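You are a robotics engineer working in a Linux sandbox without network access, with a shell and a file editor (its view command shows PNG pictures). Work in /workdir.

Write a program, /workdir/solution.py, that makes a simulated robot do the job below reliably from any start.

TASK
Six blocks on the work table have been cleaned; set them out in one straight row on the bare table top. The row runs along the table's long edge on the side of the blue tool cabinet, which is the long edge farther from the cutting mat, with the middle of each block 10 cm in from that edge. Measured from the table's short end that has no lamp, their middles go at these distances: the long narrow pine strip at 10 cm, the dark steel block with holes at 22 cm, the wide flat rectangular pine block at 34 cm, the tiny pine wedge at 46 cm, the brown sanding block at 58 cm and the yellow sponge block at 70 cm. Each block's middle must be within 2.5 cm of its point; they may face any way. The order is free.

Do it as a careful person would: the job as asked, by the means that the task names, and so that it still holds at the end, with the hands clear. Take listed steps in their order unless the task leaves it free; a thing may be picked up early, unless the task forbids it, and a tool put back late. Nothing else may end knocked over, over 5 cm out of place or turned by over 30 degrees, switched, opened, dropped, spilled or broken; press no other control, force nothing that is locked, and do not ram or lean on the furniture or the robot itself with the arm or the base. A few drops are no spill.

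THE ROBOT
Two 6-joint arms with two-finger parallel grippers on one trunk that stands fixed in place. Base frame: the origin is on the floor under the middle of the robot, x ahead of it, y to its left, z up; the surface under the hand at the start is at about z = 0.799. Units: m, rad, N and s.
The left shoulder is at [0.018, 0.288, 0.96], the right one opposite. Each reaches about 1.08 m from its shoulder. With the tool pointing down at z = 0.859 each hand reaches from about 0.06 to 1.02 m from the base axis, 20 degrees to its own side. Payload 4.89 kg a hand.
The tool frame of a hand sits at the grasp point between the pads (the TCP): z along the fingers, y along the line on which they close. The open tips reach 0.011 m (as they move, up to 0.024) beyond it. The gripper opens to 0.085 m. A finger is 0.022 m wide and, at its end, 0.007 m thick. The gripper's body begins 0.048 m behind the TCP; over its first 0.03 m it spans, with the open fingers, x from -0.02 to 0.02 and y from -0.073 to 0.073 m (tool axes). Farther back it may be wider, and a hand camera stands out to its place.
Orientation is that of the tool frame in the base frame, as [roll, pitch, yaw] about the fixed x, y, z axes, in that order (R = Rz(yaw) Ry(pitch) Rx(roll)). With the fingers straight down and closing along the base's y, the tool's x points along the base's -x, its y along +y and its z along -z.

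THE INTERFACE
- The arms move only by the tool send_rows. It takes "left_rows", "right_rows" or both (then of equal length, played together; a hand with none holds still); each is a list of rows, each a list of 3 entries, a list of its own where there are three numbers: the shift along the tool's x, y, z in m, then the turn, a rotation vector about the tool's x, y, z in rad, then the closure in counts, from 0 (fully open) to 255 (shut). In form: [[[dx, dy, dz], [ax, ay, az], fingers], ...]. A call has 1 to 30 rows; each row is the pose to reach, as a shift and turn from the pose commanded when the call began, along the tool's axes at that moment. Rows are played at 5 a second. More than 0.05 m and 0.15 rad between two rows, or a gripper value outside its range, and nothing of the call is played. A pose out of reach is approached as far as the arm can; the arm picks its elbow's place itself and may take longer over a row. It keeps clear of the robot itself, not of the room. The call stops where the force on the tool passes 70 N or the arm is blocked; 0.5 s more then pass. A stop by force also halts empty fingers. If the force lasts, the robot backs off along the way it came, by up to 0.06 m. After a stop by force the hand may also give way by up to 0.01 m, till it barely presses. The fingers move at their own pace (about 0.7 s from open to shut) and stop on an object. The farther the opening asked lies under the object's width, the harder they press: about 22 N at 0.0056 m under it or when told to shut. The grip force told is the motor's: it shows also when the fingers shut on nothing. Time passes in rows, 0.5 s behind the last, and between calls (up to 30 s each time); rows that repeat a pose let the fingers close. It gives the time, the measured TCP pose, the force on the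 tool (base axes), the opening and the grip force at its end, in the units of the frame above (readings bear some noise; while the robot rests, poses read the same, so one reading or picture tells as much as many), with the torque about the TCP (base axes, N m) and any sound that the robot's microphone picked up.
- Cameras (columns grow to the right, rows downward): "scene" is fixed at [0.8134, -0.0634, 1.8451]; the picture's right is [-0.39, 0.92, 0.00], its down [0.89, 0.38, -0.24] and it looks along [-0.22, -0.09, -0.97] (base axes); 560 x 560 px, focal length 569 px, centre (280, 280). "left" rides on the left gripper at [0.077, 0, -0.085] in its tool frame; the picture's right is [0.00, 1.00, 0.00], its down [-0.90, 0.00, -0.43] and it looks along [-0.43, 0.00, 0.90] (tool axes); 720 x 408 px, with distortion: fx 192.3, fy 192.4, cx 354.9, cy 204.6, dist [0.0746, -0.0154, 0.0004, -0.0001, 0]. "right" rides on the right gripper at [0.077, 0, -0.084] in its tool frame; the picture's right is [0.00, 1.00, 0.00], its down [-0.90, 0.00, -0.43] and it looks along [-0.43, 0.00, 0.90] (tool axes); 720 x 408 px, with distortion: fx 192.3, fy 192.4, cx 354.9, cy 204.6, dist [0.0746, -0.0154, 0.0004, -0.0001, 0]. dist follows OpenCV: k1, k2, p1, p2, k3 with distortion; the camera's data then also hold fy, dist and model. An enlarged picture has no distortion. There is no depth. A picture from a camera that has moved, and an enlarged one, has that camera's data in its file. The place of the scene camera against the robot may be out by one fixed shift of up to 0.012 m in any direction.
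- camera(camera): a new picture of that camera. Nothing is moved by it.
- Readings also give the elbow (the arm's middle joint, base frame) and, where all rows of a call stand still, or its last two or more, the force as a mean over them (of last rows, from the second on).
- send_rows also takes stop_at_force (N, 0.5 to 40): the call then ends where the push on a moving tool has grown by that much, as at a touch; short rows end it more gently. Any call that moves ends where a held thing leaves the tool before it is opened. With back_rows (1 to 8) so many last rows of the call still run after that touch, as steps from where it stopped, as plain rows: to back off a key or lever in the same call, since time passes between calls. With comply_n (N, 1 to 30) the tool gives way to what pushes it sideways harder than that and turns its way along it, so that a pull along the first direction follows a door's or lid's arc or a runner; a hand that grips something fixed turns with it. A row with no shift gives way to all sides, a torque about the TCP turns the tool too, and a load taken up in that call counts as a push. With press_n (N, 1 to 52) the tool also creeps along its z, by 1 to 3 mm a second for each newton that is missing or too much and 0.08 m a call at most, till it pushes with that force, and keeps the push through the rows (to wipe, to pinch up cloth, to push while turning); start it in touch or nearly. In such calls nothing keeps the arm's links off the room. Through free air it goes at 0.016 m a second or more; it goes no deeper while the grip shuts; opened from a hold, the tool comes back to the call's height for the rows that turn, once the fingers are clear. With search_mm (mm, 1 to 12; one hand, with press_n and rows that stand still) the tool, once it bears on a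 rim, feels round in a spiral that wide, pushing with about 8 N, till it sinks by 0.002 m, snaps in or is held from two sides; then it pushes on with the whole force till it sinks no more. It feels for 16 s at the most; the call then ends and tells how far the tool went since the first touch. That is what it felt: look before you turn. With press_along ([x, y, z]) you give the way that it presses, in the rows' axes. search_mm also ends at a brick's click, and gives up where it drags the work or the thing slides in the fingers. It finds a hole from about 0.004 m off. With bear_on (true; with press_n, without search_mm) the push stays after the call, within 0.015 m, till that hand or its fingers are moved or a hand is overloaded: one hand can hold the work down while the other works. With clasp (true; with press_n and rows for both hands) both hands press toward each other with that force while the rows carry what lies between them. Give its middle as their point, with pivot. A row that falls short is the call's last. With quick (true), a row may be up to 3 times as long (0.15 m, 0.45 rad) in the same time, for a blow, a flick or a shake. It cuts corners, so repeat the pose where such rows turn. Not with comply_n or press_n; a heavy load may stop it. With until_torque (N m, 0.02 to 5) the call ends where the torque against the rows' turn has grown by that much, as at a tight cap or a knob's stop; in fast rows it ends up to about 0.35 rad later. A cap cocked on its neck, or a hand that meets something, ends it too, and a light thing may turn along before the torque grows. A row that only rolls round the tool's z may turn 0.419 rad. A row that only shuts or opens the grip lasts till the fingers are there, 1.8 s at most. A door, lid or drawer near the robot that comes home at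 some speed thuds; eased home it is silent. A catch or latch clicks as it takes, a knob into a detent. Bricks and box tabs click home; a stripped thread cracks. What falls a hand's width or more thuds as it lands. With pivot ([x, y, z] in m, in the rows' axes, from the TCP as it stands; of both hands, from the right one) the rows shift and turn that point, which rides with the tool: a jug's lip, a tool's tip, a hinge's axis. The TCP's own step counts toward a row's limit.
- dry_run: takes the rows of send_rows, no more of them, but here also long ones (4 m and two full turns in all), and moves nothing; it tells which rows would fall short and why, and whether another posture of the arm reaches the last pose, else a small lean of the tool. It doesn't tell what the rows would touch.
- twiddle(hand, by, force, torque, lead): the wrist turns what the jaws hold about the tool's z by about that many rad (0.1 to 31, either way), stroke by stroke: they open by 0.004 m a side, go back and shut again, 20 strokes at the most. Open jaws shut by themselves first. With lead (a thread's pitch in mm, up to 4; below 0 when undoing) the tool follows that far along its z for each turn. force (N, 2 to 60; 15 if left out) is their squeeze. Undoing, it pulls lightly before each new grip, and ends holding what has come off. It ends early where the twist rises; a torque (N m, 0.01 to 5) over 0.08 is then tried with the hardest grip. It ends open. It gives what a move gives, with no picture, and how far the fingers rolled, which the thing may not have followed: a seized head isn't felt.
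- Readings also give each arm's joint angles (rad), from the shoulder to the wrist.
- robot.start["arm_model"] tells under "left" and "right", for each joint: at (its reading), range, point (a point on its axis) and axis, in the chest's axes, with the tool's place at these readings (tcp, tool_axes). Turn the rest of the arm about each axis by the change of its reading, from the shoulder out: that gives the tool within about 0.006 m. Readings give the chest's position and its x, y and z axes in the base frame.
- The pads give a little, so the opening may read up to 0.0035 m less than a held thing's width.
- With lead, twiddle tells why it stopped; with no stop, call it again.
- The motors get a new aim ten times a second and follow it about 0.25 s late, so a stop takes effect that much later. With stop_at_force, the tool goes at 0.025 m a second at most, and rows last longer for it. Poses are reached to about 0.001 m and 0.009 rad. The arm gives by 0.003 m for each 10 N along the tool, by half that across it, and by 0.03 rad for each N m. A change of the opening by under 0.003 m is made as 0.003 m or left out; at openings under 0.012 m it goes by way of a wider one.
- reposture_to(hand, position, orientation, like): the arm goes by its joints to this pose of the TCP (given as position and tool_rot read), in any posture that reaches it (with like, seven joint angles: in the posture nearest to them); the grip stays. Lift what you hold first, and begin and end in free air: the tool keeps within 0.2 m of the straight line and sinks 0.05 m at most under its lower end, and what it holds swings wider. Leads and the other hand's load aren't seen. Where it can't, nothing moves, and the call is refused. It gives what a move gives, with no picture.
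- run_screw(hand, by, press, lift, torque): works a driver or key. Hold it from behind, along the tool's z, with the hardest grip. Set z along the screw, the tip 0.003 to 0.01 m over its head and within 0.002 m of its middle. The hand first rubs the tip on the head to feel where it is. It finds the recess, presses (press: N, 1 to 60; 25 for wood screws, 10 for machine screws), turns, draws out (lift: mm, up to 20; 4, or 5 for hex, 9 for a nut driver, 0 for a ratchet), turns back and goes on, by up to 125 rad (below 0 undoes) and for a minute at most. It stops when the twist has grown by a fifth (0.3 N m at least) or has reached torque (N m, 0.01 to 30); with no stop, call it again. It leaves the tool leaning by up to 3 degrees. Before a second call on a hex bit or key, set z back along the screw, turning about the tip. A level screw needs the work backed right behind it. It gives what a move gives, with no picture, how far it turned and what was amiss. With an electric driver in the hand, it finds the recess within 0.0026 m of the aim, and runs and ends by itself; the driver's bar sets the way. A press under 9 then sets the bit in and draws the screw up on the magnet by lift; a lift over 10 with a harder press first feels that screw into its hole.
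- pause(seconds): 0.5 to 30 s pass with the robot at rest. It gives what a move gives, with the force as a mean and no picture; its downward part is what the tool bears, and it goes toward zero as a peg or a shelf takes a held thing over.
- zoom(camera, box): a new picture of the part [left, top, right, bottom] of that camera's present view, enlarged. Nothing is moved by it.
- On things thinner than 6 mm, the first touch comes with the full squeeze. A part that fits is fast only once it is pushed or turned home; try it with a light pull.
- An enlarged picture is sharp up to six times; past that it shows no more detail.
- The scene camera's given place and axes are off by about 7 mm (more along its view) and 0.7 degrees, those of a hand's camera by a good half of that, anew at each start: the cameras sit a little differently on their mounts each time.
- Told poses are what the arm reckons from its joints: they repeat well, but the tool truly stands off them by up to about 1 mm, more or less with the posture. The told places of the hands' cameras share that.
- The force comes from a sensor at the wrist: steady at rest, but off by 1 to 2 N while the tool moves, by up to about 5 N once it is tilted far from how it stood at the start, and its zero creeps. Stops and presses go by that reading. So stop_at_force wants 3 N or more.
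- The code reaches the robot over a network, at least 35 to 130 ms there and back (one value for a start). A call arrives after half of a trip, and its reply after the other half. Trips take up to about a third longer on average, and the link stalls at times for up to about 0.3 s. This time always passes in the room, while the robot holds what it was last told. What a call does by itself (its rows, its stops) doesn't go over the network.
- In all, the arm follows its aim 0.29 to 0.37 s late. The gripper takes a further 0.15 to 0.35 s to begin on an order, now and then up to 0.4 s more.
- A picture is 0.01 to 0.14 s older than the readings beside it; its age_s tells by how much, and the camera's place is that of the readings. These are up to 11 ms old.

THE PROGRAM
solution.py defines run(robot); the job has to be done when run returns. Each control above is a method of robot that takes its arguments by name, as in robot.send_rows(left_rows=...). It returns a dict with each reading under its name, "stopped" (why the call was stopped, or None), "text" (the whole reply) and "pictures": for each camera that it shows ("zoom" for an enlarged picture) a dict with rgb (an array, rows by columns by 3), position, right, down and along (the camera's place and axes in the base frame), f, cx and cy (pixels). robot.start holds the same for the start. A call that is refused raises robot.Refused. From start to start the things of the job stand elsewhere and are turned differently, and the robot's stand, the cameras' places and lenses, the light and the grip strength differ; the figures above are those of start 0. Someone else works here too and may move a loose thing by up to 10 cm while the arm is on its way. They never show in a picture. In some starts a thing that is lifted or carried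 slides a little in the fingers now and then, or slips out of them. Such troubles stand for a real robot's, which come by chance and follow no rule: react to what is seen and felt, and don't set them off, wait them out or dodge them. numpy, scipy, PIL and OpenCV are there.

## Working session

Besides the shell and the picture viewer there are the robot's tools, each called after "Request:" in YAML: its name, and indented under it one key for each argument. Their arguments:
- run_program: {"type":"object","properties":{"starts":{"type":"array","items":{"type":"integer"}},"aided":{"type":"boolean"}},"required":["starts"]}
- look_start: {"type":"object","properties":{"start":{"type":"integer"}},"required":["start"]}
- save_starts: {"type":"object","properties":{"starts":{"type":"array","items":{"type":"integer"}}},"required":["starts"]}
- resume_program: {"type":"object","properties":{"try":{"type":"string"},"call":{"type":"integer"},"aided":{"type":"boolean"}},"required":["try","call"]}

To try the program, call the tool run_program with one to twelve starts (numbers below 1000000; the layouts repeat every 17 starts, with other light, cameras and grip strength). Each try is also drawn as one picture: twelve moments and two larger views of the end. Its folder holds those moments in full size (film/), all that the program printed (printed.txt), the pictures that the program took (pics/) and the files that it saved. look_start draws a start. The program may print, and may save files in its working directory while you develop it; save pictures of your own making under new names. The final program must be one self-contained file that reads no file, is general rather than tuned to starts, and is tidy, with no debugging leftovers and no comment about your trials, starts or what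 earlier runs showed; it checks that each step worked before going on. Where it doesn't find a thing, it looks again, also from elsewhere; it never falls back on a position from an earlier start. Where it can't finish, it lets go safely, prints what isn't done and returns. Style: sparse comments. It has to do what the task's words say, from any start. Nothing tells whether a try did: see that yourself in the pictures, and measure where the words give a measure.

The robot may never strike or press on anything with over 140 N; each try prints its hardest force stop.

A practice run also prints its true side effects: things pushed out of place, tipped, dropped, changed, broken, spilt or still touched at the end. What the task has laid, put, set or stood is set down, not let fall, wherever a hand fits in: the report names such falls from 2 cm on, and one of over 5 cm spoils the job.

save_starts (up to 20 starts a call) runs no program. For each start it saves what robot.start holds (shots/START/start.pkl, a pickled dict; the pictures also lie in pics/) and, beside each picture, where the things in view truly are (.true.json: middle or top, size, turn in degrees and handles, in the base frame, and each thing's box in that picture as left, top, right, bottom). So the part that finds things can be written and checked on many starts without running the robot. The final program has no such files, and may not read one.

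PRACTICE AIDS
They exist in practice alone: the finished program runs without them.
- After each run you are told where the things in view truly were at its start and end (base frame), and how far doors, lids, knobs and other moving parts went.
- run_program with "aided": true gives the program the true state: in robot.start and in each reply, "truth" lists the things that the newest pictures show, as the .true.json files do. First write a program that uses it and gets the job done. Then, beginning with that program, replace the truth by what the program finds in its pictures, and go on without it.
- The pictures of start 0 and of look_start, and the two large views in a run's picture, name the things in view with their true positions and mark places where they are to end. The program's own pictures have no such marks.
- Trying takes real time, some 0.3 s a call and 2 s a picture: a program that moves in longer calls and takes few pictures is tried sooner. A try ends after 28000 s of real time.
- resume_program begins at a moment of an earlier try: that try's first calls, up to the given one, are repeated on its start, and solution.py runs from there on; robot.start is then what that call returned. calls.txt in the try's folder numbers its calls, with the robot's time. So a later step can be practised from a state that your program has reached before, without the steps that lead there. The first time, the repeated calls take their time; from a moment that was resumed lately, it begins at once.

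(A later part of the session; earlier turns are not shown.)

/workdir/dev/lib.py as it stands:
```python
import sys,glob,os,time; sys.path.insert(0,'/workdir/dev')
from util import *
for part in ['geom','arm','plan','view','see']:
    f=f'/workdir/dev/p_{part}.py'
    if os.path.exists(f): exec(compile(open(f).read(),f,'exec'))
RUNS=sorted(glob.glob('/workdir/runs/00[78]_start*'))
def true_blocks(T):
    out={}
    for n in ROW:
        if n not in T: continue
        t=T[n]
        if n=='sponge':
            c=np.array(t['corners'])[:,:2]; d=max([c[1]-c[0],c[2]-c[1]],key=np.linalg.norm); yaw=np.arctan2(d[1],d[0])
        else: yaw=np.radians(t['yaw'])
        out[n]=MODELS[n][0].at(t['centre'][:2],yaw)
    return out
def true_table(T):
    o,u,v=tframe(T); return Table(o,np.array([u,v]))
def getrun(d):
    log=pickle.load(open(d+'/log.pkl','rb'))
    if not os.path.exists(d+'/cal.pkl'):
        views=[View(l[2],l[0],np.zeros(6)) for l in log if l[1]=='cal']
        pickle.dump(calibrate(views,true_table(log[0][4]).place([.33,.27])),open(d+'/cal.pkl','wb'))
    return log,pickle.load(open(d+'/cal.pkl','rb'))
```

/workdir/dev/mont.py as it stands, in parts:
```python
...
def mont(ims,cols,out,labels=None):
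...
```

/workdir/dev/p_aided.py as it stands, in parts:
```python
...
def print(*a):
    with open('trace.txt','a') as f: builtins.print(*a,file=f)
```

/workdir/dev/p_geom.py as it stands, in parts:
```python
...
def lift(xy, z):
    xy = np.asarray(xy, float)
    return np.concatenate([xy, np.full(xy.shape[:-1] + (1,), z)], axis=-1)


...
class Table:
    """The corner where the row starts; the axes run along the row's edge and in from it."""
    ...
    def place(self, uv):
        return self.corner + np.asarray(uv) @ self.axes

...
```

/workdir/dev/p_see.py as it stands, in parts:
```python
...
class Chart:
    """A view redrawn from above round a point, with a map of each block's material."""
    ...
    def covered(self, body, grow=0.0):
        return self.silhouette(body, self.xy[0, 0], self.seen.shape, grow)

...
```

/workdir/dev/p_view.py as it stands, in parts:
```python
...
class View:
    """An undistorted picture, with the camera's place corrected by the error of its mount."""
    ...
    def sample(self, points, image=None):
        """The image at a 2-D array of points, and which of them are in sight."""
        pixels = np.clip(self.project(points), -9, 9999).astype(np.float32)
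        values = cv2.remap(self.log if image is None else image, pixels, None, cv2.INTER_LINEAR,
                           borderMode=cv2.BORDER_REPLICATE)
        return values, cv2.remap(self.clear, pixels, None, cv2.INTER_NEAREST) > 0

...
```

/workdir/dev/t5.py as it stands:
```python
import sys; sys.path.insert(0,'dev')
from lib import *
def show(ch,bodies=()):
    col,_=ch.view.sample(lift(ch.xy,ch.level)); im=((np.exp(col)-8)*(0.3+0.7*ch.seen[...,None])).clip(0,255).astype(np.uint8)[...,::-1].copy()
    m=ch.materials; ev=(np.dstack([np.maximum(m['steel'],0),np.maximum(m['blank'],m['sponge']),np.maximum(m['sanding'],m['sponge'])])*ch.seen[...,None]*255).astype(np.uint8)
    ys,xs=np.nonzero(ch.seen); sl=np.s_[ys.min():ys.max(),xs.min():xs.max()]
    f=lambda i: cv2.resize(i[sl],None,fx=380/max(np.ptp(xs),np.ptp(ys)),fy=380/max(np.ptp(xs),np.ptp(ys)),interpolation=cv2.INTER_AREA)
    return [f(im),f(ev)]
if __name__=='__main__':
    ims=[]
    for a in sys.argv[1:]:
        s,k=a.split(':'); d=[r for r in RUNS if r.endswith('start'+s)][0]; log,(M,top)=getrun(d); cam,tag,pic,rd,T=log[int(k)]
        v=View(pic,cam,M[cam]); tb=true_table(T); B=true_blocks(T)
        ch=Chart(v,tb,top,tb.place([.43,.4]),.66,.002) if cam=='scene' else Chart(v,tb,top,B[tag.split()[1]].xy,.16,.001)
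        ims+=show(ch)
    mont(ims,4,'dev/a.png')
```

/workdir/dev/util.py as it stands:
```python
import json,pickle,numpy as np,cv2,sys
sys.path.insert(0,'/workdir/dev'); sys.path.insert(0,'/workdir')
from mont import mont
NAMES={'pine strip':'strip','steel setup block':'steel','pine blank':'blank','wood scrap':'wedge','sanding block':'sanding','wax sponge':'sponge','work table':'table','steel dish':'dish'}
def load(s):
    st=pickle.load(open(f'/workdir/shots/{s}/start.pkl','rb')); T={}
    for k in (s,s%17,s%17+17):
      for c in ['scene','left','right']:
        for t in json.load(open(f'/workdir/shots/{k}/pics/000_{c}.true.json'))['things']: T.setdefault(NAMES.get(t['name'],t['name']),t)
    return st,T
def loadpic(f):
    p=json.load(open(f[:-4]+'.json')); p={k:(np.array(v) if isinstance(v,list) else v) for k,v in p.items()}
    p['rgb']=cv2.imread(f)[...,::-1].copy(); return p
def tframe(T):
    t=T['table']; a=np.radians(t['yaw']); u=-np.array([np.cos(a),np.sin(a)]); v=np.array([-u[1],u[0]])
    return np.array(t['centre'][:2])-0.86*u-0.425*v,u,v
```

```bash
cd /workdir; cat runs/009_start0/trace.txt | cut -c1-220 | grep -v holds; echo; grep -v holds runs/009_start3/trace.txt | cut -c1-200 | head -90; tail -1 runs/009_start3/trace.txt
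```

```text
   5.8 table [0.2137 0.0077] -44.39 top 0.799
  46.6 table [0.2291 0.0279] -44.9 top 0.8
  46.6 survey 0
  46.6   id 1 sponge scene [0.779 0.245] q 0.84 (array([0.775, 0.244]), 1, 0.027) err [-1.6  3.1] 0.3s
  46.6   id 2 steel scene [0.342 0.307] q 0.79 (array([0.351, 0.307]), 135, 0.051) err [0.7 0.6] 0.7s
  46.6   id 3 blank scene [0.444 0.394] q 0.92 (array([0.442, 0.392]), 135, 0.019) err [0.2 0.8] 0.3s
  46.6   id 4 strip scene [0.155 0.197] q 0.76 (array([0.179, 0.194]), 135, 0.019) err [1.4 0.1] 0.6s
  46.6   id 5 sanding scene [0.527 0.251] q 0.43 (array([0.492, 0.261]), 45, 0.03) err [-13.3  21.8] 0.6s
  46.6   id 6 sanding scene [0.543 0.538] q 0.40 (array([0.564, 0.265]), 95, 0.03) err [ 40.7 -25.9] 0.6s
  46.6   id 7 sanding scene [0.786 0.292] q 0.32 (array([0.767, 0.247]), 175, 0.03) err [ 171.6 -182.6] 0.6s
  46.6   id 8 sanding scene [0.946 0.341] q 0.18 (array([0.739, 0.261]), 162, 0.03) err [ 161.9 -152.2] 0.6s
  46.6   id 9 sanding scene [0.568 0.055] q 0.47 (array([0.48 , 0.269]), 94, 0.03) err [-15.6  35.6] 0.6s
  46.6   id 10 wedge scene [0.296 0.382] q 0.66 (array([0.299, 0.378]), 134, 0.019) err [-0.1  0.1] 0.4s
  58.6   id 11 strip right [0.179 0.194] q 0.80 (array([0.177, 0.193]), 135, 0.019) err [0.1 0.6] 0.6s
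  58.6 transfer strip right cost 0.9 w 0.045 o 0.069 yaw -0.79->0.79 tilt 0.00 to [0.1 0.1] clutter [[0.48, 0.54], [0.36, 0.34], [0.55, 0.29], [0.8, 0.28], [0.83, 0.36], [0.96, 0.35]]
  75.1   STOP stopped in row 8 (right hand): the force on the tool changed by as muc
  75.1   lowered True dz -0.0006
  83.8 survey 12
  83.8   id 13 sponge scene [0.775 0.244] q 0.85 (array([0.775, 0.244]), 0, 0.027) err [-1.8  3.1] 0.3s
  83.8   id 14 steel scene [0.351 0.307] q 0.79 (array([0.351, 0.307]), 135, 0.051) err [0.7 0.6] 0.6s
  83.8   id 15 blank scene [0.442 0.392] q 0.92 (array([0.442, 0.392]), 135, 0.019) err [0.2 0.8] 0.3s
  83.8   id 16 strip scene [0.1 0.1] q 0.77 (array([0.102, 0.102]), 47, 0.019) err [ 1.4 -1. ] 0.6s
  83.8   id 17 sanding scene [0.48  0.269] q 0.46 (array([0.516, 0.257]), 130, 0.03) err [0.7 2.1] 0.7s
  83.8   id 18 sanding scene [0.529 0.253] q 0.41 (array([0.551, 0.265]), 46, 0.03) err [ 31.2 -17.2] 0.6s
  83.8   id 19 sanding scene [0.543 0.536] q 0.43 (array([0.556, 0.254]), 87, 0.03) err [ 27.6 -28.7] 0.6s
  83.8   id 20 sanding scene [0.785 0.29 ] q 0.30 (array([0.769, 0.245]), 168, 0.03) err [ 172.1 -185.7] 0.6s
  83.8   id 21 sanding scene [0.945 0.343] q 0.18 (array([0.731, 0.269]), 173, 0.062) err [ 162.1 -141.6] 0.6s
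  83.8   id 22 sanding scene [0.307 0.373] q 0.30 (array([0.336, 0.378]), 136, 0.062) err [-40.6 214.8] 0.6s
  83.8   id 23 wedge scene [0.299 0.378] q 0.66 (array([0.299, 0.378]), 135, 0.019) err [-0.1  0.1] 0.4s
  96.4   id 24 sanding right [0.516 0.257] q 0.68 (array([0.513, 0.254]), 135, 0.03) err [-3.1  1.9] 0.6s
  96.4 transfer sanding right cost 1.1 w 0.062 o 0.085 yaw -0.79->0.79 tilt 0.00 to [0.58 0.1 ] clutter [[0.48, 0.55], [0.36, 0.34], [0.81, 0.28], [0.83, 0.36], [0.96, 0.35]]
 112.6   STOP stopped in row 8 (right hand): the force on the tool changed by as muc
 112.6   lowered True dz 0.0005
 120.3 survey 25
 120.3   id 26 sponge scene [0.775 0.244] q 0.86 (array([0.775, 0.244]), 1, 0.027) err [-1.6  3.3] 0.2s
 120.3   id 27 steel scene [0.351 0.307] q 0.80 (array([0.351, 0.307]), 135, 0.051) err [0.7 0.6] 0.7s
 120.3   id 28 blank scene [0.442 0.392] q 0.93 (array([0.442, 0.392]), 135, 0.019) err [0.2 0.8] 0.2s
 120.3   id 29 strip scene [0.102 0.102] q 0.76 (array([0.102, 0.102]), 43, 0.019) err [ 1.1 -0.5] 0.7s
 120.3   id 30 sanding scene [0.58 0.1 ] q 0.49 (array([0.6  , 0.077]), 134, 0.03) err [ -3.4 -31.5] 0.6s
 120.3   id 31 sanding scene [0.545 0.54 ] q 0.30 (array([0.527, 0.542]), 44, 0.062) err [273.1 349.6] 0.6s
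 120.3   id 32 sanding scene [0.788 0.29 ] q 0.26 (array([0.772, 0.249]), 163, 0.03) err [239.4 -30.6] 0.6s
 120.3   id 33 sanding scene [0.574 0.179] q 0.45 (array([0.6  , 0.075]), 137, 0.03) err [ -4.9 -32.2] 0.6s
 120.3   id 34 sanding scene [0.369 0.362] q 0.32 (array([0.322, 0.341]), 63, 0.062) err [-14.1 352.3] 0.6s
 120.3   id 35 wedge scene [0.299 0.378] q 0.66 (array([0.299, 0.378]), 135, 0.019) err [-0.1  0.1] 0.4s
 131.6   id 36 wedge left [0.299 0.378] q 0.62 (array([0.299, 0.379]), 134, 0.019) err [-0.1  0.3] 0.4s
 131.6 transfer wedge left cost 1.2 w 0.020 o 0.036 yaw -0.04->-1.59 tilt 0.00 to [0.46 0.1 ] clutter [[0.48, 0.55], [0.36, 0.34], [0.58, 0.16], [0.81, 0.28], [0.83, 0.36], [0.96, 0.34]]
 150.3   STOP stopped in row 12 (left hand): the force on the tool changed by as muc
 150.3   lowered True dz 0.0001
 161.7 survey 37
 161.7   id 38 sponge scene [0.775 0.244] q 0.85 (array([0.775, 0.244]), -1, 0.027) err [-1.8  2.4] 0.2s
 161.7   id 39 steel scene [0.351 0.307] q 0.81 (array([0.351, 0.307]), 135, 0.051) err [0.7 0.6] 0.6s
 161.7   id 40 blank scene [0.442 0.392] q 0.93 (array([0.442, 0.392]), 135, 0.019) err [0.2 0.8] 0.2s
 161.7   id 41 strip scene [0.102 0.102] q 0.77 (array([0.102, 0.102]), 43, 0.019) err [ 1.1 -0.7] 0.6s
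 161.7   id 42 sanding scene [0.6   0.077] q 0.48 (array([0.6  , 0.077]), 135, 0.03) err [ -3.6 -31.3] 0.6s
 161.7   id 43 sanding scene [0.545 0.54 ] q 0.34 (array([0.528, 0.552]), 45, 0.062) err [280.6 356.3] 0.6s
 161.7   id 44 sanding scene [0.786 0.289] q 0.32 (array([0.775, 0.249]), 168, 0.03) err [241.7 -33.2] 0.6s
 161.7   id 45 sanding scene [0.945 0.343] q 0.17 (array([0.73 , 0.268]), 173, 0.062) err [223.7  12.8] 0.5s
 161.7   id 46 sanding scene [0.371 0.361] q 0.26 (array([0.484, 0.404]), 46, 0.062) err [145.7 282.6] 0.6s
 161.7   id 47 wedge scene [0.46 0.1 ] q 0.58 (array([0.46 , 0.102]), 50, 0.019) err [1.1 1.7] 0.4s
 161.7   id 48 wedge scene [0.432 0.554] q 0.44 (array([0.435, 0.543]), 220, 0.019) err [294.9 331.3] 0.3s
 161.7   id 49 wedge scene [0.969 0.366] q 0.55 (array([0.959, 0.357]), 137, 0.02) err [ 534.1 -170.2] 0.4s
 161.7   id 50 wedge scene [0.839 0.35 ] q 0.54 (array([0.959, 0.352]), 136, 0.02) err [ 531.1 -173.7] 0.4s
 161.7   id 51 wedge scene [0.96  0.333] q 0.53 (array([0.959, 0.352]), 137, 0.02) err [ 530.9 -173.7] 0.4s
 175.1   id 52 blank right [0.442 0.392] q 0.88 (array([0.442, 0.392]), 135, 0.019) err [-0.3  0.9] 0.3s
 175.1 transfer blank right cost 1.2 w 0.075 o 0.085 yaw -0.79->0.79 tilt 0.00 to [0.34 0.1 ] clutter [[0.48, 0.55], [0.36, 0.34], [0.58, 0.17], [0.8, 0.28], [0.83, 0.36], [0.96, 0.35]]
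 193.6   STOP stopped in row 15 (right hand): the force on the tool changed by as mu
 193.6   lowered True dz 0.0008
 201.1 survey 53
 201.1   id 54 sponge scene [0.775 0.244] q 0.85 (array([0.775, 0.244]), -1, 0.027) err [-1.8  3.3] 0.3s
 201.1   id 55 steel scene [0.351 0.307] q 0.82 (array([0.351, 0.307]), 135, 0.051) err [0.7 0.6] 0.7s
 201.1   id 56 blank scene [0.34 0.1 ] q 0.71 (array([0.341, 0.1  ]), 45, 0.019) err [1.4 0.4] 0.2s
 201.1   id 57 strip scene [0.102 0.102] q 0.76 (array([0.102, 0.102]), 43, 0.019) err [ 1.1 -0.5] 0.7s
 201.1   id 58 sanding scene [0.6   0.077] q 0.38 (array([0.56, 0.11]), 46, 0.062) err [-8.6 20.2] 0.6s
 201.1   id 59 sanding scene [0.543 0.538] q 0.34 (array([0.527, 0.542]), 44, 0.062) err [272.9 349.6] 0.6s
 201.1   id 60 sanding scene [0.785 0.29 ] q 0.32 (array([0.77 , 0.245]), 168, 0.03) err [235.4 -31.7] 0.7s
 201.1   id 61 sanding scene [0.574 0.176] q 0.48 (array([0.6  , 0.076]), 132, 0.03) err [ -3.9 -31.4] 0.7s
 201.1   id 62 sanding scene [0.036 0.042] q 0.31 (array([0.152, 0.219]), 4, 0.062) err [-220.4  385.8] 0.6s
 201.1   id 63 wedge scene [0.46  0.102] q 0.55 (array([0.46 , 0.102]), 50, 0.019) err [1.1 1.9] 0.5s
 201.1   id 64 wedge scene [0.432 0.554] q 0.45 (array([0.436, 0.544]), 222, 0.019) err [296.1 331.8] 0.4s
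 201.1   id 65 wedge scene [0.969 0.366] q 0.55 (array([0.959, 0.357]), 136, 0.02) err [ 534.4 -170.2] 0.4s
 201.1   id 66 wedge scene [0.839 0.35 ] q 0.54 (array([0.959, 0.357]), 134, 0.02) err [ 534.6 -169.9] 0.4s
 201.1   id 67 wedge scene [0.611 0.165] q 0.56 (array([0.46 , 0.102]), 50, 0.019) err [1.1 1.8] 0.4s
 213.7   id 68 sanding right [0.6   0.076] q 0.57 (array([0.577, 0.097]), 42, 0.03) err [-5.6 -1.2] 0.5s
 217.0   id 69 sponge right [0.775 0.244] q 0.81 (array([0.78 , 0.247]), -1, 0.027) err [4.4 1.3] 0.2s
 217.0 transfer sponge right cost 1.7 w 0.046 o 0.070 yaw -0.03->0.79 tilt -0.15 to [0.7 0.1] clutter [[0.48, 0.55], [0.36, 0.34], [0.58, 0.17], [0.83, 0.36], [0.8, 0.28], [0.96, 0.34]]
 234.8   STOP stopped in row 15 (right hand): the force on the tool changed by as mu
 234.8   lowered True dz 0.0015
 243.1 survey 70
 243.1   id 71 sponge scene [0.7 0.1] q 0.83 (array([0.7, 0.1]), 45, 0.027) err [3.3 3.7] 0.2s
 243.1   id 72 steel scene [0.351 0.307] q 0.82 (array([0.351, 0.307]), 135, 0.051) err [0.7 0.6] 0.7s
 243.1   id 73 blank scene [0.341 0.1  ] q 0.69 (array([0.341, 0.1  ]), 45, 0.019) err [1.4 0.4] 0.3s
 243.1   id 74 strip scene [0.102 0.102] q 0.77 (array([0.102, 0.102]), 43, 0.019) err [ 1.1 -0.5] 0.6s
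 243.1   id 75 sanding scene [0.577 0.097] q 0.53 (array([0.576, 0.102]), 45, 0.03) err [-2.6  3.6] 0.6s
 243.1   id 76 sanding scene [0.545 0.543] q 0.36 (array([0.527, 0.542]), 46, 0.062) err [273.1 349.4] 0.6s
 243.1   id 77 sanding scene [0.565 0.176] q 0.48 (array([0.577, 0.102]), 46, 0.03) err [-1.9  3.3] 0.6s
 243.1   id 78 sanding scene [0.036 0.042] q 0.31 (array([0.152, 0.219]), 6, 0.062) err [-220.4  385.8] 0.5s
 243.1   id 79 sanding scene [0.945 0.348] q 0.32 (array([0.947, 0.32 ]), 45, 0.062) err [ 413.6 -103.4] 0.5s
 243.1   id 80 wedge scene [0.46  0.102] q 0.56 (array([0.46 , 0.102]), 50, 0.019) err [1.1 1.8] 0.4s
 243.1   id 81 wedge scene [0.432 0.554] q 0.44 (array([0.436, 0.541]), 222, 0.019) err [293.6 329.8] 0.4s
 243.1   id 82 wedge scene [0.969 0.366] q 0.55 (array([0.959, 0.357]), 135, 0.02) err [ 534.1 -170.2] 0.4s
 243.1   id 83 wedge scene [0.839 0.35 ] q 0.54 (array([0.975, 0.357]), 315, 0.019) err [ 546.1 -181.4] 0.4s
 243.1   id 84 wedge scene [0.957 0.321] q 0.54 (array([0.959, 0.357]), 134, 0.02) err [ 534.6 -170.1] 0.4s
 256.6   id 85 steel right [0.351 0.307] q 0.85 (array([0.351, 0.307]), 135, 0.051) err [0.6 0.9] 0.6s
 256.6 transfer steel right cost 4.0 w 0.025 o 0.049 yaw -0.79->0.79 tilt 0.00 to [0.22 0.1 ] clutter [[0.48, 0.55], [0.36, 0.34], [0.83, 0.36], [0.96, 0.34]]
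 276.0   STOP stopped in row 15 (right hand): the force on the tool changed by as mu
 276.0   lowered True dz 0.0005
 284.7 survey 86
 284.7   id 87 sponge scene [0.7 0.1] q 0.82 (array([0.7, 0.1]), 45, 0.027) err [3.1 3.5] 0.3s
 284.7   id 88 steel scene [0.22 0.1 ] q 0.65 (array([0.222, 0.1  ]), 45, 0.051) err [1.1 0.5] 0.7s
 284.7   id 89 blank scene [0.341 0.1  ] q 0.73 (array([0.341, 0.1  ]), 45, 0.019) err [1.4 0.4] 0.2s
 284.7   id 90 strip scene [0.102 0.102] q 0.77 (array([0.102, 0.102]), 43, 0.019) err [ 1.1 -0.5] 0.7s
 284.7   id 91 sanding scene [0.576 0.102] q 0.53 (array([0.576, 0.102]), 45, 0.03) err [-2.6  3.4] 0.7s
 284.7   id 92 sanding scene [0.545 0.543] q 0.37 (array([0.527, 0.542]), 45, 0.062) err [273.1 349.4] 0.6s
 284.7   id 93 sanding scene [0.038 0.04 ] q 0.31 (array([0.154, 0.212]), 176, 0.062) err [-224.4  379.3] 0.7s
 284.7   id 94 sanding scene [0.565 0.176] q 0.48 (array([0.577, 0.102]), 44, 0.03) err [-1.9  3.3] 0.7s
 284.7   id 95 sanding scene [0.946 0.341] q 0.41 (array([0.916, 0.331]), 45, 0.03) err [399.7 -74.1] 0.6s
 284.7   id 96 wedge scene [0.46  0.102] q 0.56 (array([0.46 , 0.102]), 50, 0.019) err [1.1 1.8] 0.4s
 284.7   id 97 wedge scene [0.432 0.554] q 0.44 (array([0.435, 0.543]), 217, 0.019) err [294.6 331.3] 0.4s
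 284.7   id 98 wedge scene [0.969 0.366] q 0.56 (array([0.953, 0.355]), 21, 0.019) err [ 528.9 -166.7] 0.4s
 284.7   id 99 wedge scene [0.839 0.35 ] q 0.54 (array([0.959, 0.354]), 133, 0.02) err [ 532.1 -172.2] 0.4s
 284.7   id 100 wedge scene [0.611 0.165] q 0.54 (array([0.46 , 0.102]), 50, 0.019) err [1.1 1.8] 0.4s
 284.7 end 340s real

   5.6 table [0.2243 0.0352] -44.7 top 0.799
  46.8 table [0.2212 0.0248] -45.02 top 0.7981
  46.8 survey 0
  46.8   id 1 sponge scene [0.697 0.17 ] q 0.84 (array([0.698, 0.173]), 29, 0.027) err [ 3.  -0.1] 0.3s
  46.8   id 2 steel scene [0.816 0.365] q 0.67 (array([0.807, 0.358]), 56, 0.051) err [ 291.  -480.1] 0.6s
  46.8   id 3 blank scene [0.731 0.628] q 0.00 None None 0.2s
  46.8   id 4 blank scene [0.347 0.172] q 0.85 (array([0.345, 0.171]), 135, 0.019) err [-2.  -0.8] 0.2s
  46.8   id 5 strip scene [0.73  0.629] q 0.00 None None 0.3s
  46.8   id 6 strip scene [0.086 0.35 ] q 0.80 (array([0.094, 0.349]), 135, 0.019) err [-1.3  0.2] 0.6s
  46.8   id 7 sanding scene [0.478 0.315] q 0.47 (array([0.492, 0.315]), 135, 0.03) err [ 4.9 -7.6] 0.6s
  46.8   id 8 sanding scene [0.55  0.549] q 0.29 (array([0.553, 0.57 ]), 39, 0.062) err [228.2 129.4] 0.6s
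  46.8   id 9 sanding scene [0.554 0.717] q 0.29 (array([0.551, 0.562]), 31, 0.062) err [221.7 125.4] 0.6s
  46.8   id 10 sanding scene [0.31  0.512] q 0.31 (array([0.308, 0.487]), 33, 0.03) err [ -3.6 244.2] 0.7s
  46.8   id 11 sanding scene [0.036 0.036] q 0.22 (array([0.126, 0.227]), -5, 0.03) err [-315.8  189.1] 0.6s
  46.8   id 12 wedge scene [0.324 0.54 ] q 0.78 (array([0.325, 0.536]), 108, 0.019) err [-0.8  0.4] 0.4s
  60.4   id 13 strip right [0.094 0.349] q 0.79 (array([0.094, 0.349]), 135, 0.019) err [-1.3  0.4] 0.6s
  60.4 transfer strip right cost 0.9 w 0.045 o 0.069 yaw -0.79->0.79 tilt 0.00 to [0.1 0.1] clutter [[0.57, 0.78], [0.26, 0.5], [0.48, 0.56], [0.73, 0.62]]
  76.6   STOP stopped in row 7 (right hand): the force on the tool changed by as muc
  77.8   STOP stopped in row 3 (right hand): the force on the tool changed by as muc
  77.8   lowered True dz 0.0064
  86.6 survey 14
  86.6   id 15 sponge scene [0.698 0.173] q 0.84 (array([0.698, 0.173]), 29, 0.027) err [ 3.  -0.1] 0.3s
  86.6   id 16 steel scene [0.807 0.358] q 0.66 (array([0.807, 0.358]), 57, 0.051) err [ 290.9 -479.9] 0.7s
  86.6   id 17 blank scene [0.345 0.171] q 0.85 (array([0.345, 0.171]), 135, 0.019) err [-2.  -0.8] 0.2s
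  86.6   id 18 strip scene [0.1 0.1] q 0.73 (array([0.098, 0.099]), 45, 0.019) err [-2.1 -0.4] 0.6s
  86.6   id 19 sanding scene [0.492 0.315] q 0.54 (array([0.483, 0.315]), 135, 0.03) err [-1.6 -1.1] 0.7s
  86.6   id 20 sanding scene [0.55  0.549] q 0.28 (array([0.548, 0.576]), 37, 0.062) err [228.9 137.1] 0.6s
  86.6   id 21 sanding scene [0.553 0.718] q 0.00 None None 0.7s
  86.6   id 22 sanding scene [0.307 0.509] q 0.29 (array([0.311, 0.491]), 8, 0.062) err [  1.4 245.1] 0.6s
  86.6   id 23 sanding scene [0.041 0.036] q 0.19 (array([0.144, 0.21 ]), 2, 0.062) err [-315.5  164.4] 0.6s
  86.6   id 24 wedge scene [0.325 0.536] q 0.78 (array([0.325, 0.536]), 108, 0.019) err [-0.8  0.4] 0.4s
  97.3   id 25 sponge right [0.698 0.173] q 0.79 (array([0.695, 0.174]), 30, 0.027) err [1.2 3.2] 0.3s
  97.3 transfer sponge right cost 1.0 w 0.046 o 0.070 yaw 0.52->0.79 tilt 0.00 to [0.7 0.1] clutter [[0.57, 0.78], [0.25, 0.5], [0.48, 0.55], [0.72, 0.62]]
 111.3   STOP stopped in row 8 (right hand): the force on the tool changed by as muc
 111.3   lowered True dz 0.0015
 119.3 survey 26
 119.3   id 27 sponge scene [0.7 0.1] q 0.81 (array([0.701, 0.092]), 45, 0.027) err [-2.9 -4.2] 0.2s
 119.3   id 28 steel scene [0.807 0.358] q 0.67 (array([0.809, 0.359]), 60, 0.051) err [ 293.4 -480.8] 0.7s
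 119.3   id 29 blank scene [0.345 0.171] q 0.84 (array([0.345, 0.171]), 135, 0.019) err [-2.  -0.8] 0.2s
 119.3   id 30 strip scene [0.098 0.099] q 0.73 (array([0.098, 0.099]), 45, 0.019) err [-2.1 -0.4] 0.6s
 119.3   id 31 sanding scene [0.483 0.315] q 0.55 (array([0.483, 0.315]), 135, 0.03) err [-1.6 -1.1] 0.6s
 119.3   id 32 sanding scene [0.55  0.549] q 0.33 (array([0.55, 0.57]), 34, 0.062) err [226.2 131.6] 0.5s
 119.3   id 33 sanding scene [0.553 0.718] q 0.00 None None 0.5s
 119.3   id 34 sanding scene [0.556 0.288] q 0.55 (array([0.483, 0.316]), 135, 0.03) err [-1.5 -0.6] 0.4s
 119.3   id 35 sanding scene [0.308 0.507] q 0.31 (array([0.33 , 0.495]), 24, 0.062) err [ 18.  234.4] 0.6s
 119.3   id 36 wedge scene [0.325 0.536] q 0.77 (array([0.325, 0.536]), 108, 0.019) err [-0.8  0.6] 0.4s
 130.2   id 37 sanding right [0.483 0.315] q 0.85 (array([0.479, 0.316]), 134, 0.03) err [-3.8  2.2] 0.3s
 130.2 transfer sanding right cost 1.1 w 0.062 o 0.085 yaw -0.80->0.79 tilt 0.00 to [0.58 0.1 ] clutter [[0.57, 0.79], [0.26, 0.49], [0.48, 0.56], [0.73, 0.62]]
 146.0   STOP stopped in row 8 (right hand): the force on the tool changed by as muc
 146.0   lowered True dz -0.0002
 153.8 survey 38
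 153.8   id 39 sponge scene [0.701 0.092] q 0.80 (array([0.701, 0.092]), 45, 0.027) err [-2.9 -4.2] 0.3s
 153.8   id 40 steel scene [0.809 0.359] q 0.67 (array([0.809, 0.359]), 52, 0.051) err [ 293.4 -480.8] 0.6s
 153.8   id 41 blank scene [0.345 0.171] q 0.81 (array([0.345, 0.171]), 135, 0.019) err [-2.  -0.8] 0.2s
 153.8   id 42 strip scene [0.098 0.099] q 0.74 (array([0.098, 0.099]), 45, 0.019) err [-2.1 -0.4] 0.6s
 153.8   id 43 sanding scene [0.58 0.1 ] q 0.46 (array([0.579, 0.098]), 45, 0.03) err [-4.1 -2.9] 0.7s
 153.8   id 44 sanding scene [0.566 0.035] q 0.46 (array([0.58 , 0.094]), 45, 0.03) err [-6.1 -5.6] 0.3s
 153.8   id 45 sanding scene [0.55  0.549] q 0.31 (array([0.552, 0.569]), 32, 0.062) err [309.5 349.7] 0.5s
 153.8   id 46 sanding scene [0.31  0.512] q 0.30 (array([0.307, 0.487]), 32, 0.03) err [ 79.  464.9] 0.6s
 153.8   id 47 sanding scene [0.554 0.711] q 0.00 None None 0.5s
 153.8   id 48 wedge scene [0.325 0.536] q 0.77 (array([0.325, 0.536]), 108, 0.019) err [-0.8  0.6] 0.4s
 164.0   id 49 wedge left [0.325 0.536] q 0.62 (array([0.325, 0.534]), 108, 0.019) err [-2.  -0.4] 0.4s
 164.0 transfer wedge left cost 1.2 w 0.020 o 0.044 yaw -0.49->-1.59 tilt 0.00 to [0.46 0.1 ] clutter [[0.57, 0.78], [0.26, 0.5], [0.49, 0.55], [0.73, 0.62]]
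 182.0   STOP stopped in row 8 (left hand): the force on the tool changed by as much
 182.0   lowered True dz -0.0001
 192.9 survey 50
 192.9   id 51 sponge scene [0.701 0.092] q 0.80 (array([0.703, 0.092]), 45, 0.027) err [-1.8 -5. ] 0.3s
 192.9   id 52 steel scene [0.809 0.359] q 0.67 (array([0.809, 0.359]), 52, 0.051) err [ 293.4 -480.8] 0.7s
 192.9   id 53 blank scene [0.345 0.171] q 0.82 (array([0.345, 0.171]), 135, 0.019) err [-2.  -0.8] 0.2s
 192.9   id 54 strip scene [0.098 0.099] q 0.73 (array([0.098, 0.099]), 45, 0.019) err [-2.1 -0.4] 0.7s
 192.9   id 55 sanding scene [0.58  0.094] q 0.40 (array([0.593, 0.097]), 42, 0.062) err [  5.2 -12.8] 0.6s
 192.9   id 56 sanding scene [0.567 0.037] q 0.48 (array([0.58 , 0.101]), 45, 0.03) err [-1.6 -0.9] 0.3s
 192.9   id 57 sanding scene [0.549 0.544] q 0.31 (array([0.544, 0.572]), 37, 0.062) err [306.  357.1] 0.3s
 192.9   id 58 sanding scene [0.554 0.717] q 0.00 None None 0.5s
 192.9   id 59 sanding scene [0.043 0.038] q 0.29 (array([0.166, 0.191]), 1, 0.03) err [-230.5  354.7] 0.5s
 192.9   id 60 wedge scene [0.46 0.1 ] q 0.71 (array([0.456, 0.098]), 45, 0.019) err [-1.3 -1.1] 0.4s
 202.4   id 61 blank right [0.345 0.171] q 0.78 (array([0.344, 0.172]), 135, 0.019) err [-1.5  0.1] 0.3s
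 202.4 transfer blank right cost 1.2 w 0.075 o 0.085 yaw -0.79->0.79 tilt 0.00 to [0.34 0.1 ] clutter [[0.57, 0.79], [0.25, 0.5], [0.48, 0.55], [0.73, 0.61]]
 217.9   STOP stopped in row 8 (right hand): the force on the tool changed by as muc
 217.9   lowered True dz 0.0010
 225.5 survey 62
 225.5   id 63 sponge scene [0.703 0.092] q 0.80 (array([0.701, 0.092]), 45, 0.027) err [-2.9 -4.2] 0.3s
 225.5   id 64 steel scene [0.809 0.359] q 0.67 (array([0.81 , 0.359]), 52, 0.051) err [ 293.5 -480.9] 0.6s
 225.5   id 65 blank scene [0.34 0.1 ] q 0.85 (array([0.339, 0.098]), 45, 0.019) err [-1.6 -1. ] 0.2s
 225.5   id 66 strip scene [0.098 0.099] q 0.73 (array([0.098, 0.099]), 45, 0.019) err [-2.1 -0.4] 0.6s
 225.5   id 67 sanding scene [0.58  0.101] q 0.46 (array([0.579, 0.098]), 45, 0.03) err [-4.1 -2.9] 0.6s
 225.5   id 68 sanding scene [0.567 0.037] q 0.48 (array([0.58 , 0.101]), 45, 0.03) err [-1.6 -0.9] 0.4s
 225.5   id 69 sanding scene [0.55  0.549] q 0.30 (array([0.546, 0.558]), 40, 0.062) err [297.4 346.1] 0.5s
 225.5   id 70 sanding scene [0.554 0.714] q 0.00 None None 0.6s
 225.5   id 71 sanding scene [0.321 0.025] q 0.34 (array([0.374, 0.092]), 34, 0.062) err [-153.5  138.9] 0.6s
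 508.7 end 678s real
```

```bash
cd /workdir; cat >> dev/lib.py <<'EOF'

def entry_view(e):
    v=View({**e['pic'],'rgb':cv2.imdecode(e['jpg'],1)},e['cam'],e['mount'])
    if 'clear' in e: v.clear=cv2.imdecode(e['clear'],0)
    return v
def entry_chart(e,xy=None):
    tb=Table(*e['table']); v=entry_view(e)
    if e['kind']=='survey': return Chart(v,tb,e['top'],tb.place([.43,.4]),.66,.002)
    return Chart(v,tb,e['top'],e['xy'] if xy is None else xy,.16,.001)
def getlog(r): return pickle.load(open(glob.glob(f'/workdir/runs/{r}')[0]+'/log.pkl','rb'))
EOF
cat > dev/t8.py <<'EOF'
import sys; sys.path.insert(0,'dev')
from lib import *
from t5 import show
ims=[]
for a in sys.argv[1:]:
    r,k=a.split(':'); e=getlog('*'+r)[int(k)]; ims+=show(entry_chart(e))
mont(ims,4,'dev/a.png')
EOF
OMP_NUM_THREADS=1 python dev/t8.py 009_start0:5 009_start0:30 009_start3:2 009_start3:43 009_start0:49 009_start0:47
```

```text
(no output)
```

View /workdir/dev/a.png

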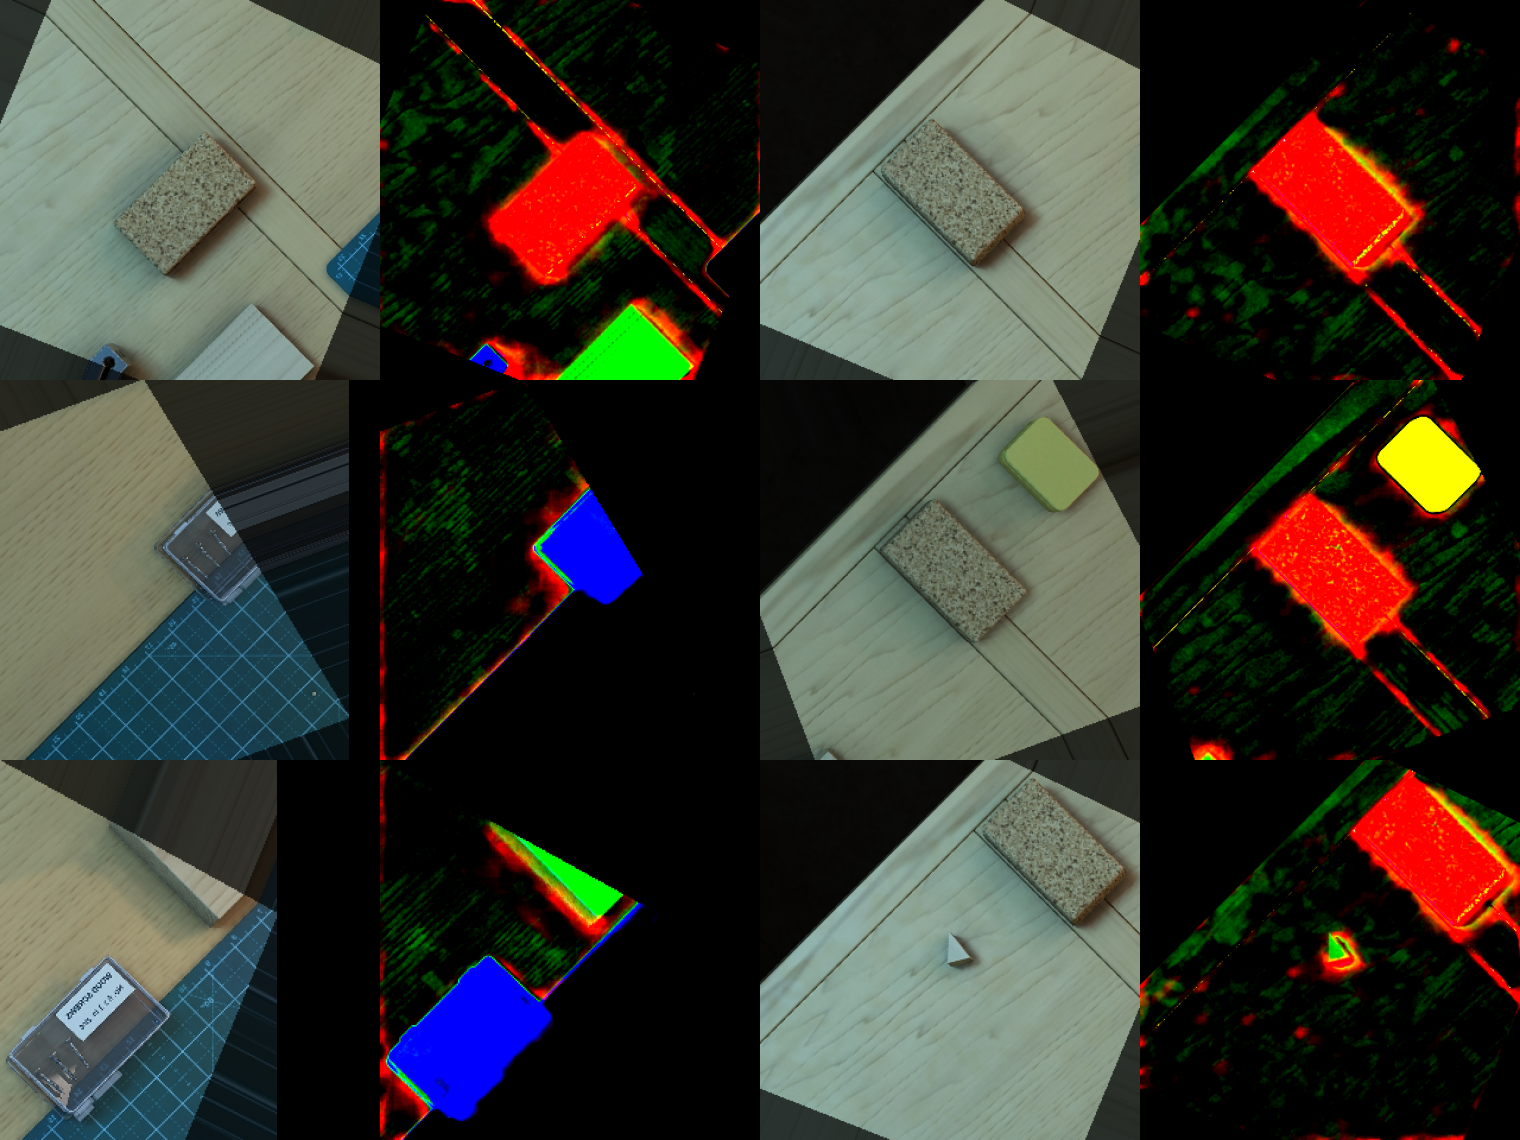

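```bash
cd /workdir; grep -v holds runs/009_start3/trace.txt | grep -E "steel (left|right)|transfer|STOP" | cut -c1-150 | tail -22; cat > dev/t9.py <<'EOF'
import sys; sys.path.insert(0,'dev')
from lib import *
keep={}
_sp=Chart.speckle
def sp(s,light,wood):
    r=_sp(s,light,wood); keep['r']=r; return r
Chart.speckle=sp
ims=[]
for a in sys.argv[1:]:
    r,k=a.split(':'); e=getlog('*'+r)[int(k)]; ch=entry_chart(e)
    col,_=ch.view.sample(lift(ch.xy,ch.level)); im=((np.exp(col)-8)*(0.3+0.7*ch.seen[...,None])).clip(0,255).astype(np.uint8)[...,::-1].copy()
    m=cv2.applyColorMap(np.uint8(np.clip(keep['r']*ch.seen*16,0,255)),cv2.COLORMAP_TURBO)
    b=true_blocks(e['truth']).get('sanding'); print(a,np.percentile(keep['r'][ch.covered(b)],[10,50,90]))
    ims+=[cv2.resize(im,(380,380)),cv2.resize(m,(380,380))]
mont(ims,4,'dev/a.png')
EOF
OMP_NUM_THREADS=1 python dev/t9.py 009_start0:5 009_start0:30 009_start0:24 009_start3:43 009_start0:68 009_start3:37
```

```text
 276.8   id 99 steel right [0.809 0.359] q 0.67 (array([0.83 , 0.378]), 134, 0.051) err [ 321.7 -482.3] 0.6s
 279.0   id 100 steel right [0.83  0.378] q 0.41 (array([0.835, 0.386]), 128, 0.051) err [ 330.2 -479.8] 0.6s
 295.9   id 112 steel right [0.807 0.358] q 0.66 (array([0.829, 0.379]), 135, 0.051) err [ 321.  -480.8] 0.6s
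 298.2   id 113 steel right [0.829 0.379] q 0.00 None None 0.6s
 315.2   id 125 steel right [0.807 0.358] q 0.67 (array([0.831, 0.378]), 136, 0.051) err [ 321.9 -483.3] 0.7s
 332.7   id 137 steel right [0.807 0.358] q 0.64 (array([0.83 , 0.378]), 137, 0.051) err [ 321.4 -482.4] 0.7s
 349.8   id 149 steel right [0.809 0.359] q 0.57 (array([0.827, 0.369]), 134, 0.0254) err [ 313.  -485.9] 0.7s
 352.0   id 150 steel right [0.827 0.369] q 0.39 (array([0.827, 0.375]), 128, 0.0254) err [ 316.7 -481.8] 0.6s
 369.2   id 162 steel right [0.811 0.358] q 0.61 (array([0.831, 0.378]), 135, 0.051) err [ 322.  -483.1] 0.6s
 371.4   id 163 steel right [0.831 0.378] q 0.42 (array([0.826, 0.381]), 135, 0.051) err [ 320.5 -477.4] 0.6s
 388.4   id 175 steel right [0.807 0.358] q 0.65 (array([0.831, 0.379]), 135, 0.051) err [ 322.4 -482.1] 0.7s
 390.7   id 176 steel right [0.831 0.379] q 0.00 None None 0.6s
 407.7   id 188 steel right [0.807 0.358] q 0.66 (array([0.829, 0.378]), 136, 0.051) err [ 320.2 -481.4] 0.6s
 409.9   id 189 steel right [0.829 0.378] q 0.00 None None 0.6s
 426.5   id 201 steel right [0.809 0.358] q 0.56 (array([0.829, 0.371]), 136, 0.0254) err [ 315.9 -486.6] 0.6s
 428.7   id 202 steel right [0.829 0.371] q 0.39 (array([0.832, 0.395]), 144, 0.051) err [ 334.5 -470.9] 0.6s
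 445.4   id 214 steel right [0.807 0.358] q 0.66 (array([0.831, 0.378]), 137, 0.051) err [ 322.2 -482.8] 0.6s
 462.5   id 226 steel right [0.809 0.358] q 0.56 (array([0.827, 0.369]), 135, 0.0254) err [ 312.9 -486.3] 0.7s
 464.8   id 227 steel right [0.827 0.369] q 0.37 (array([0.831, 0.394]), 144, 0.051) err [ 333.5 -471.3] 0.7s
 482.2   id 239 steel right [0.809 0.359] q 0.67 (array([0.831, 0.379]), 138, 0.051) err [ 322.5 -482.3] 0.7s
 499.3   id 251 steel right [0.807 0.358] q 0.65 (array([0.829, 0.379]), 134, 0.051) err [ 321.4 -480.1] 0.6s
 501.4   id 252 steel right [0.829 0.379] q 0.49 (array([0.84 , 0.382]), 138, 0.051) err [ 331.2 -485.8] 0.5s
009_start0:5 [10.11111111 15.88888889 19.88888889]
009_start0:30 [11.5   18.125 22.375]
009_start0:24 [ 6.3 11.9 15. ]
009_start3:43 [ 9.1 14.6 17.9]
009_start0:68 [ 6.  12.  15.4]
009_start3:37 [3.76470588 6.52941176 8.47058824]
```

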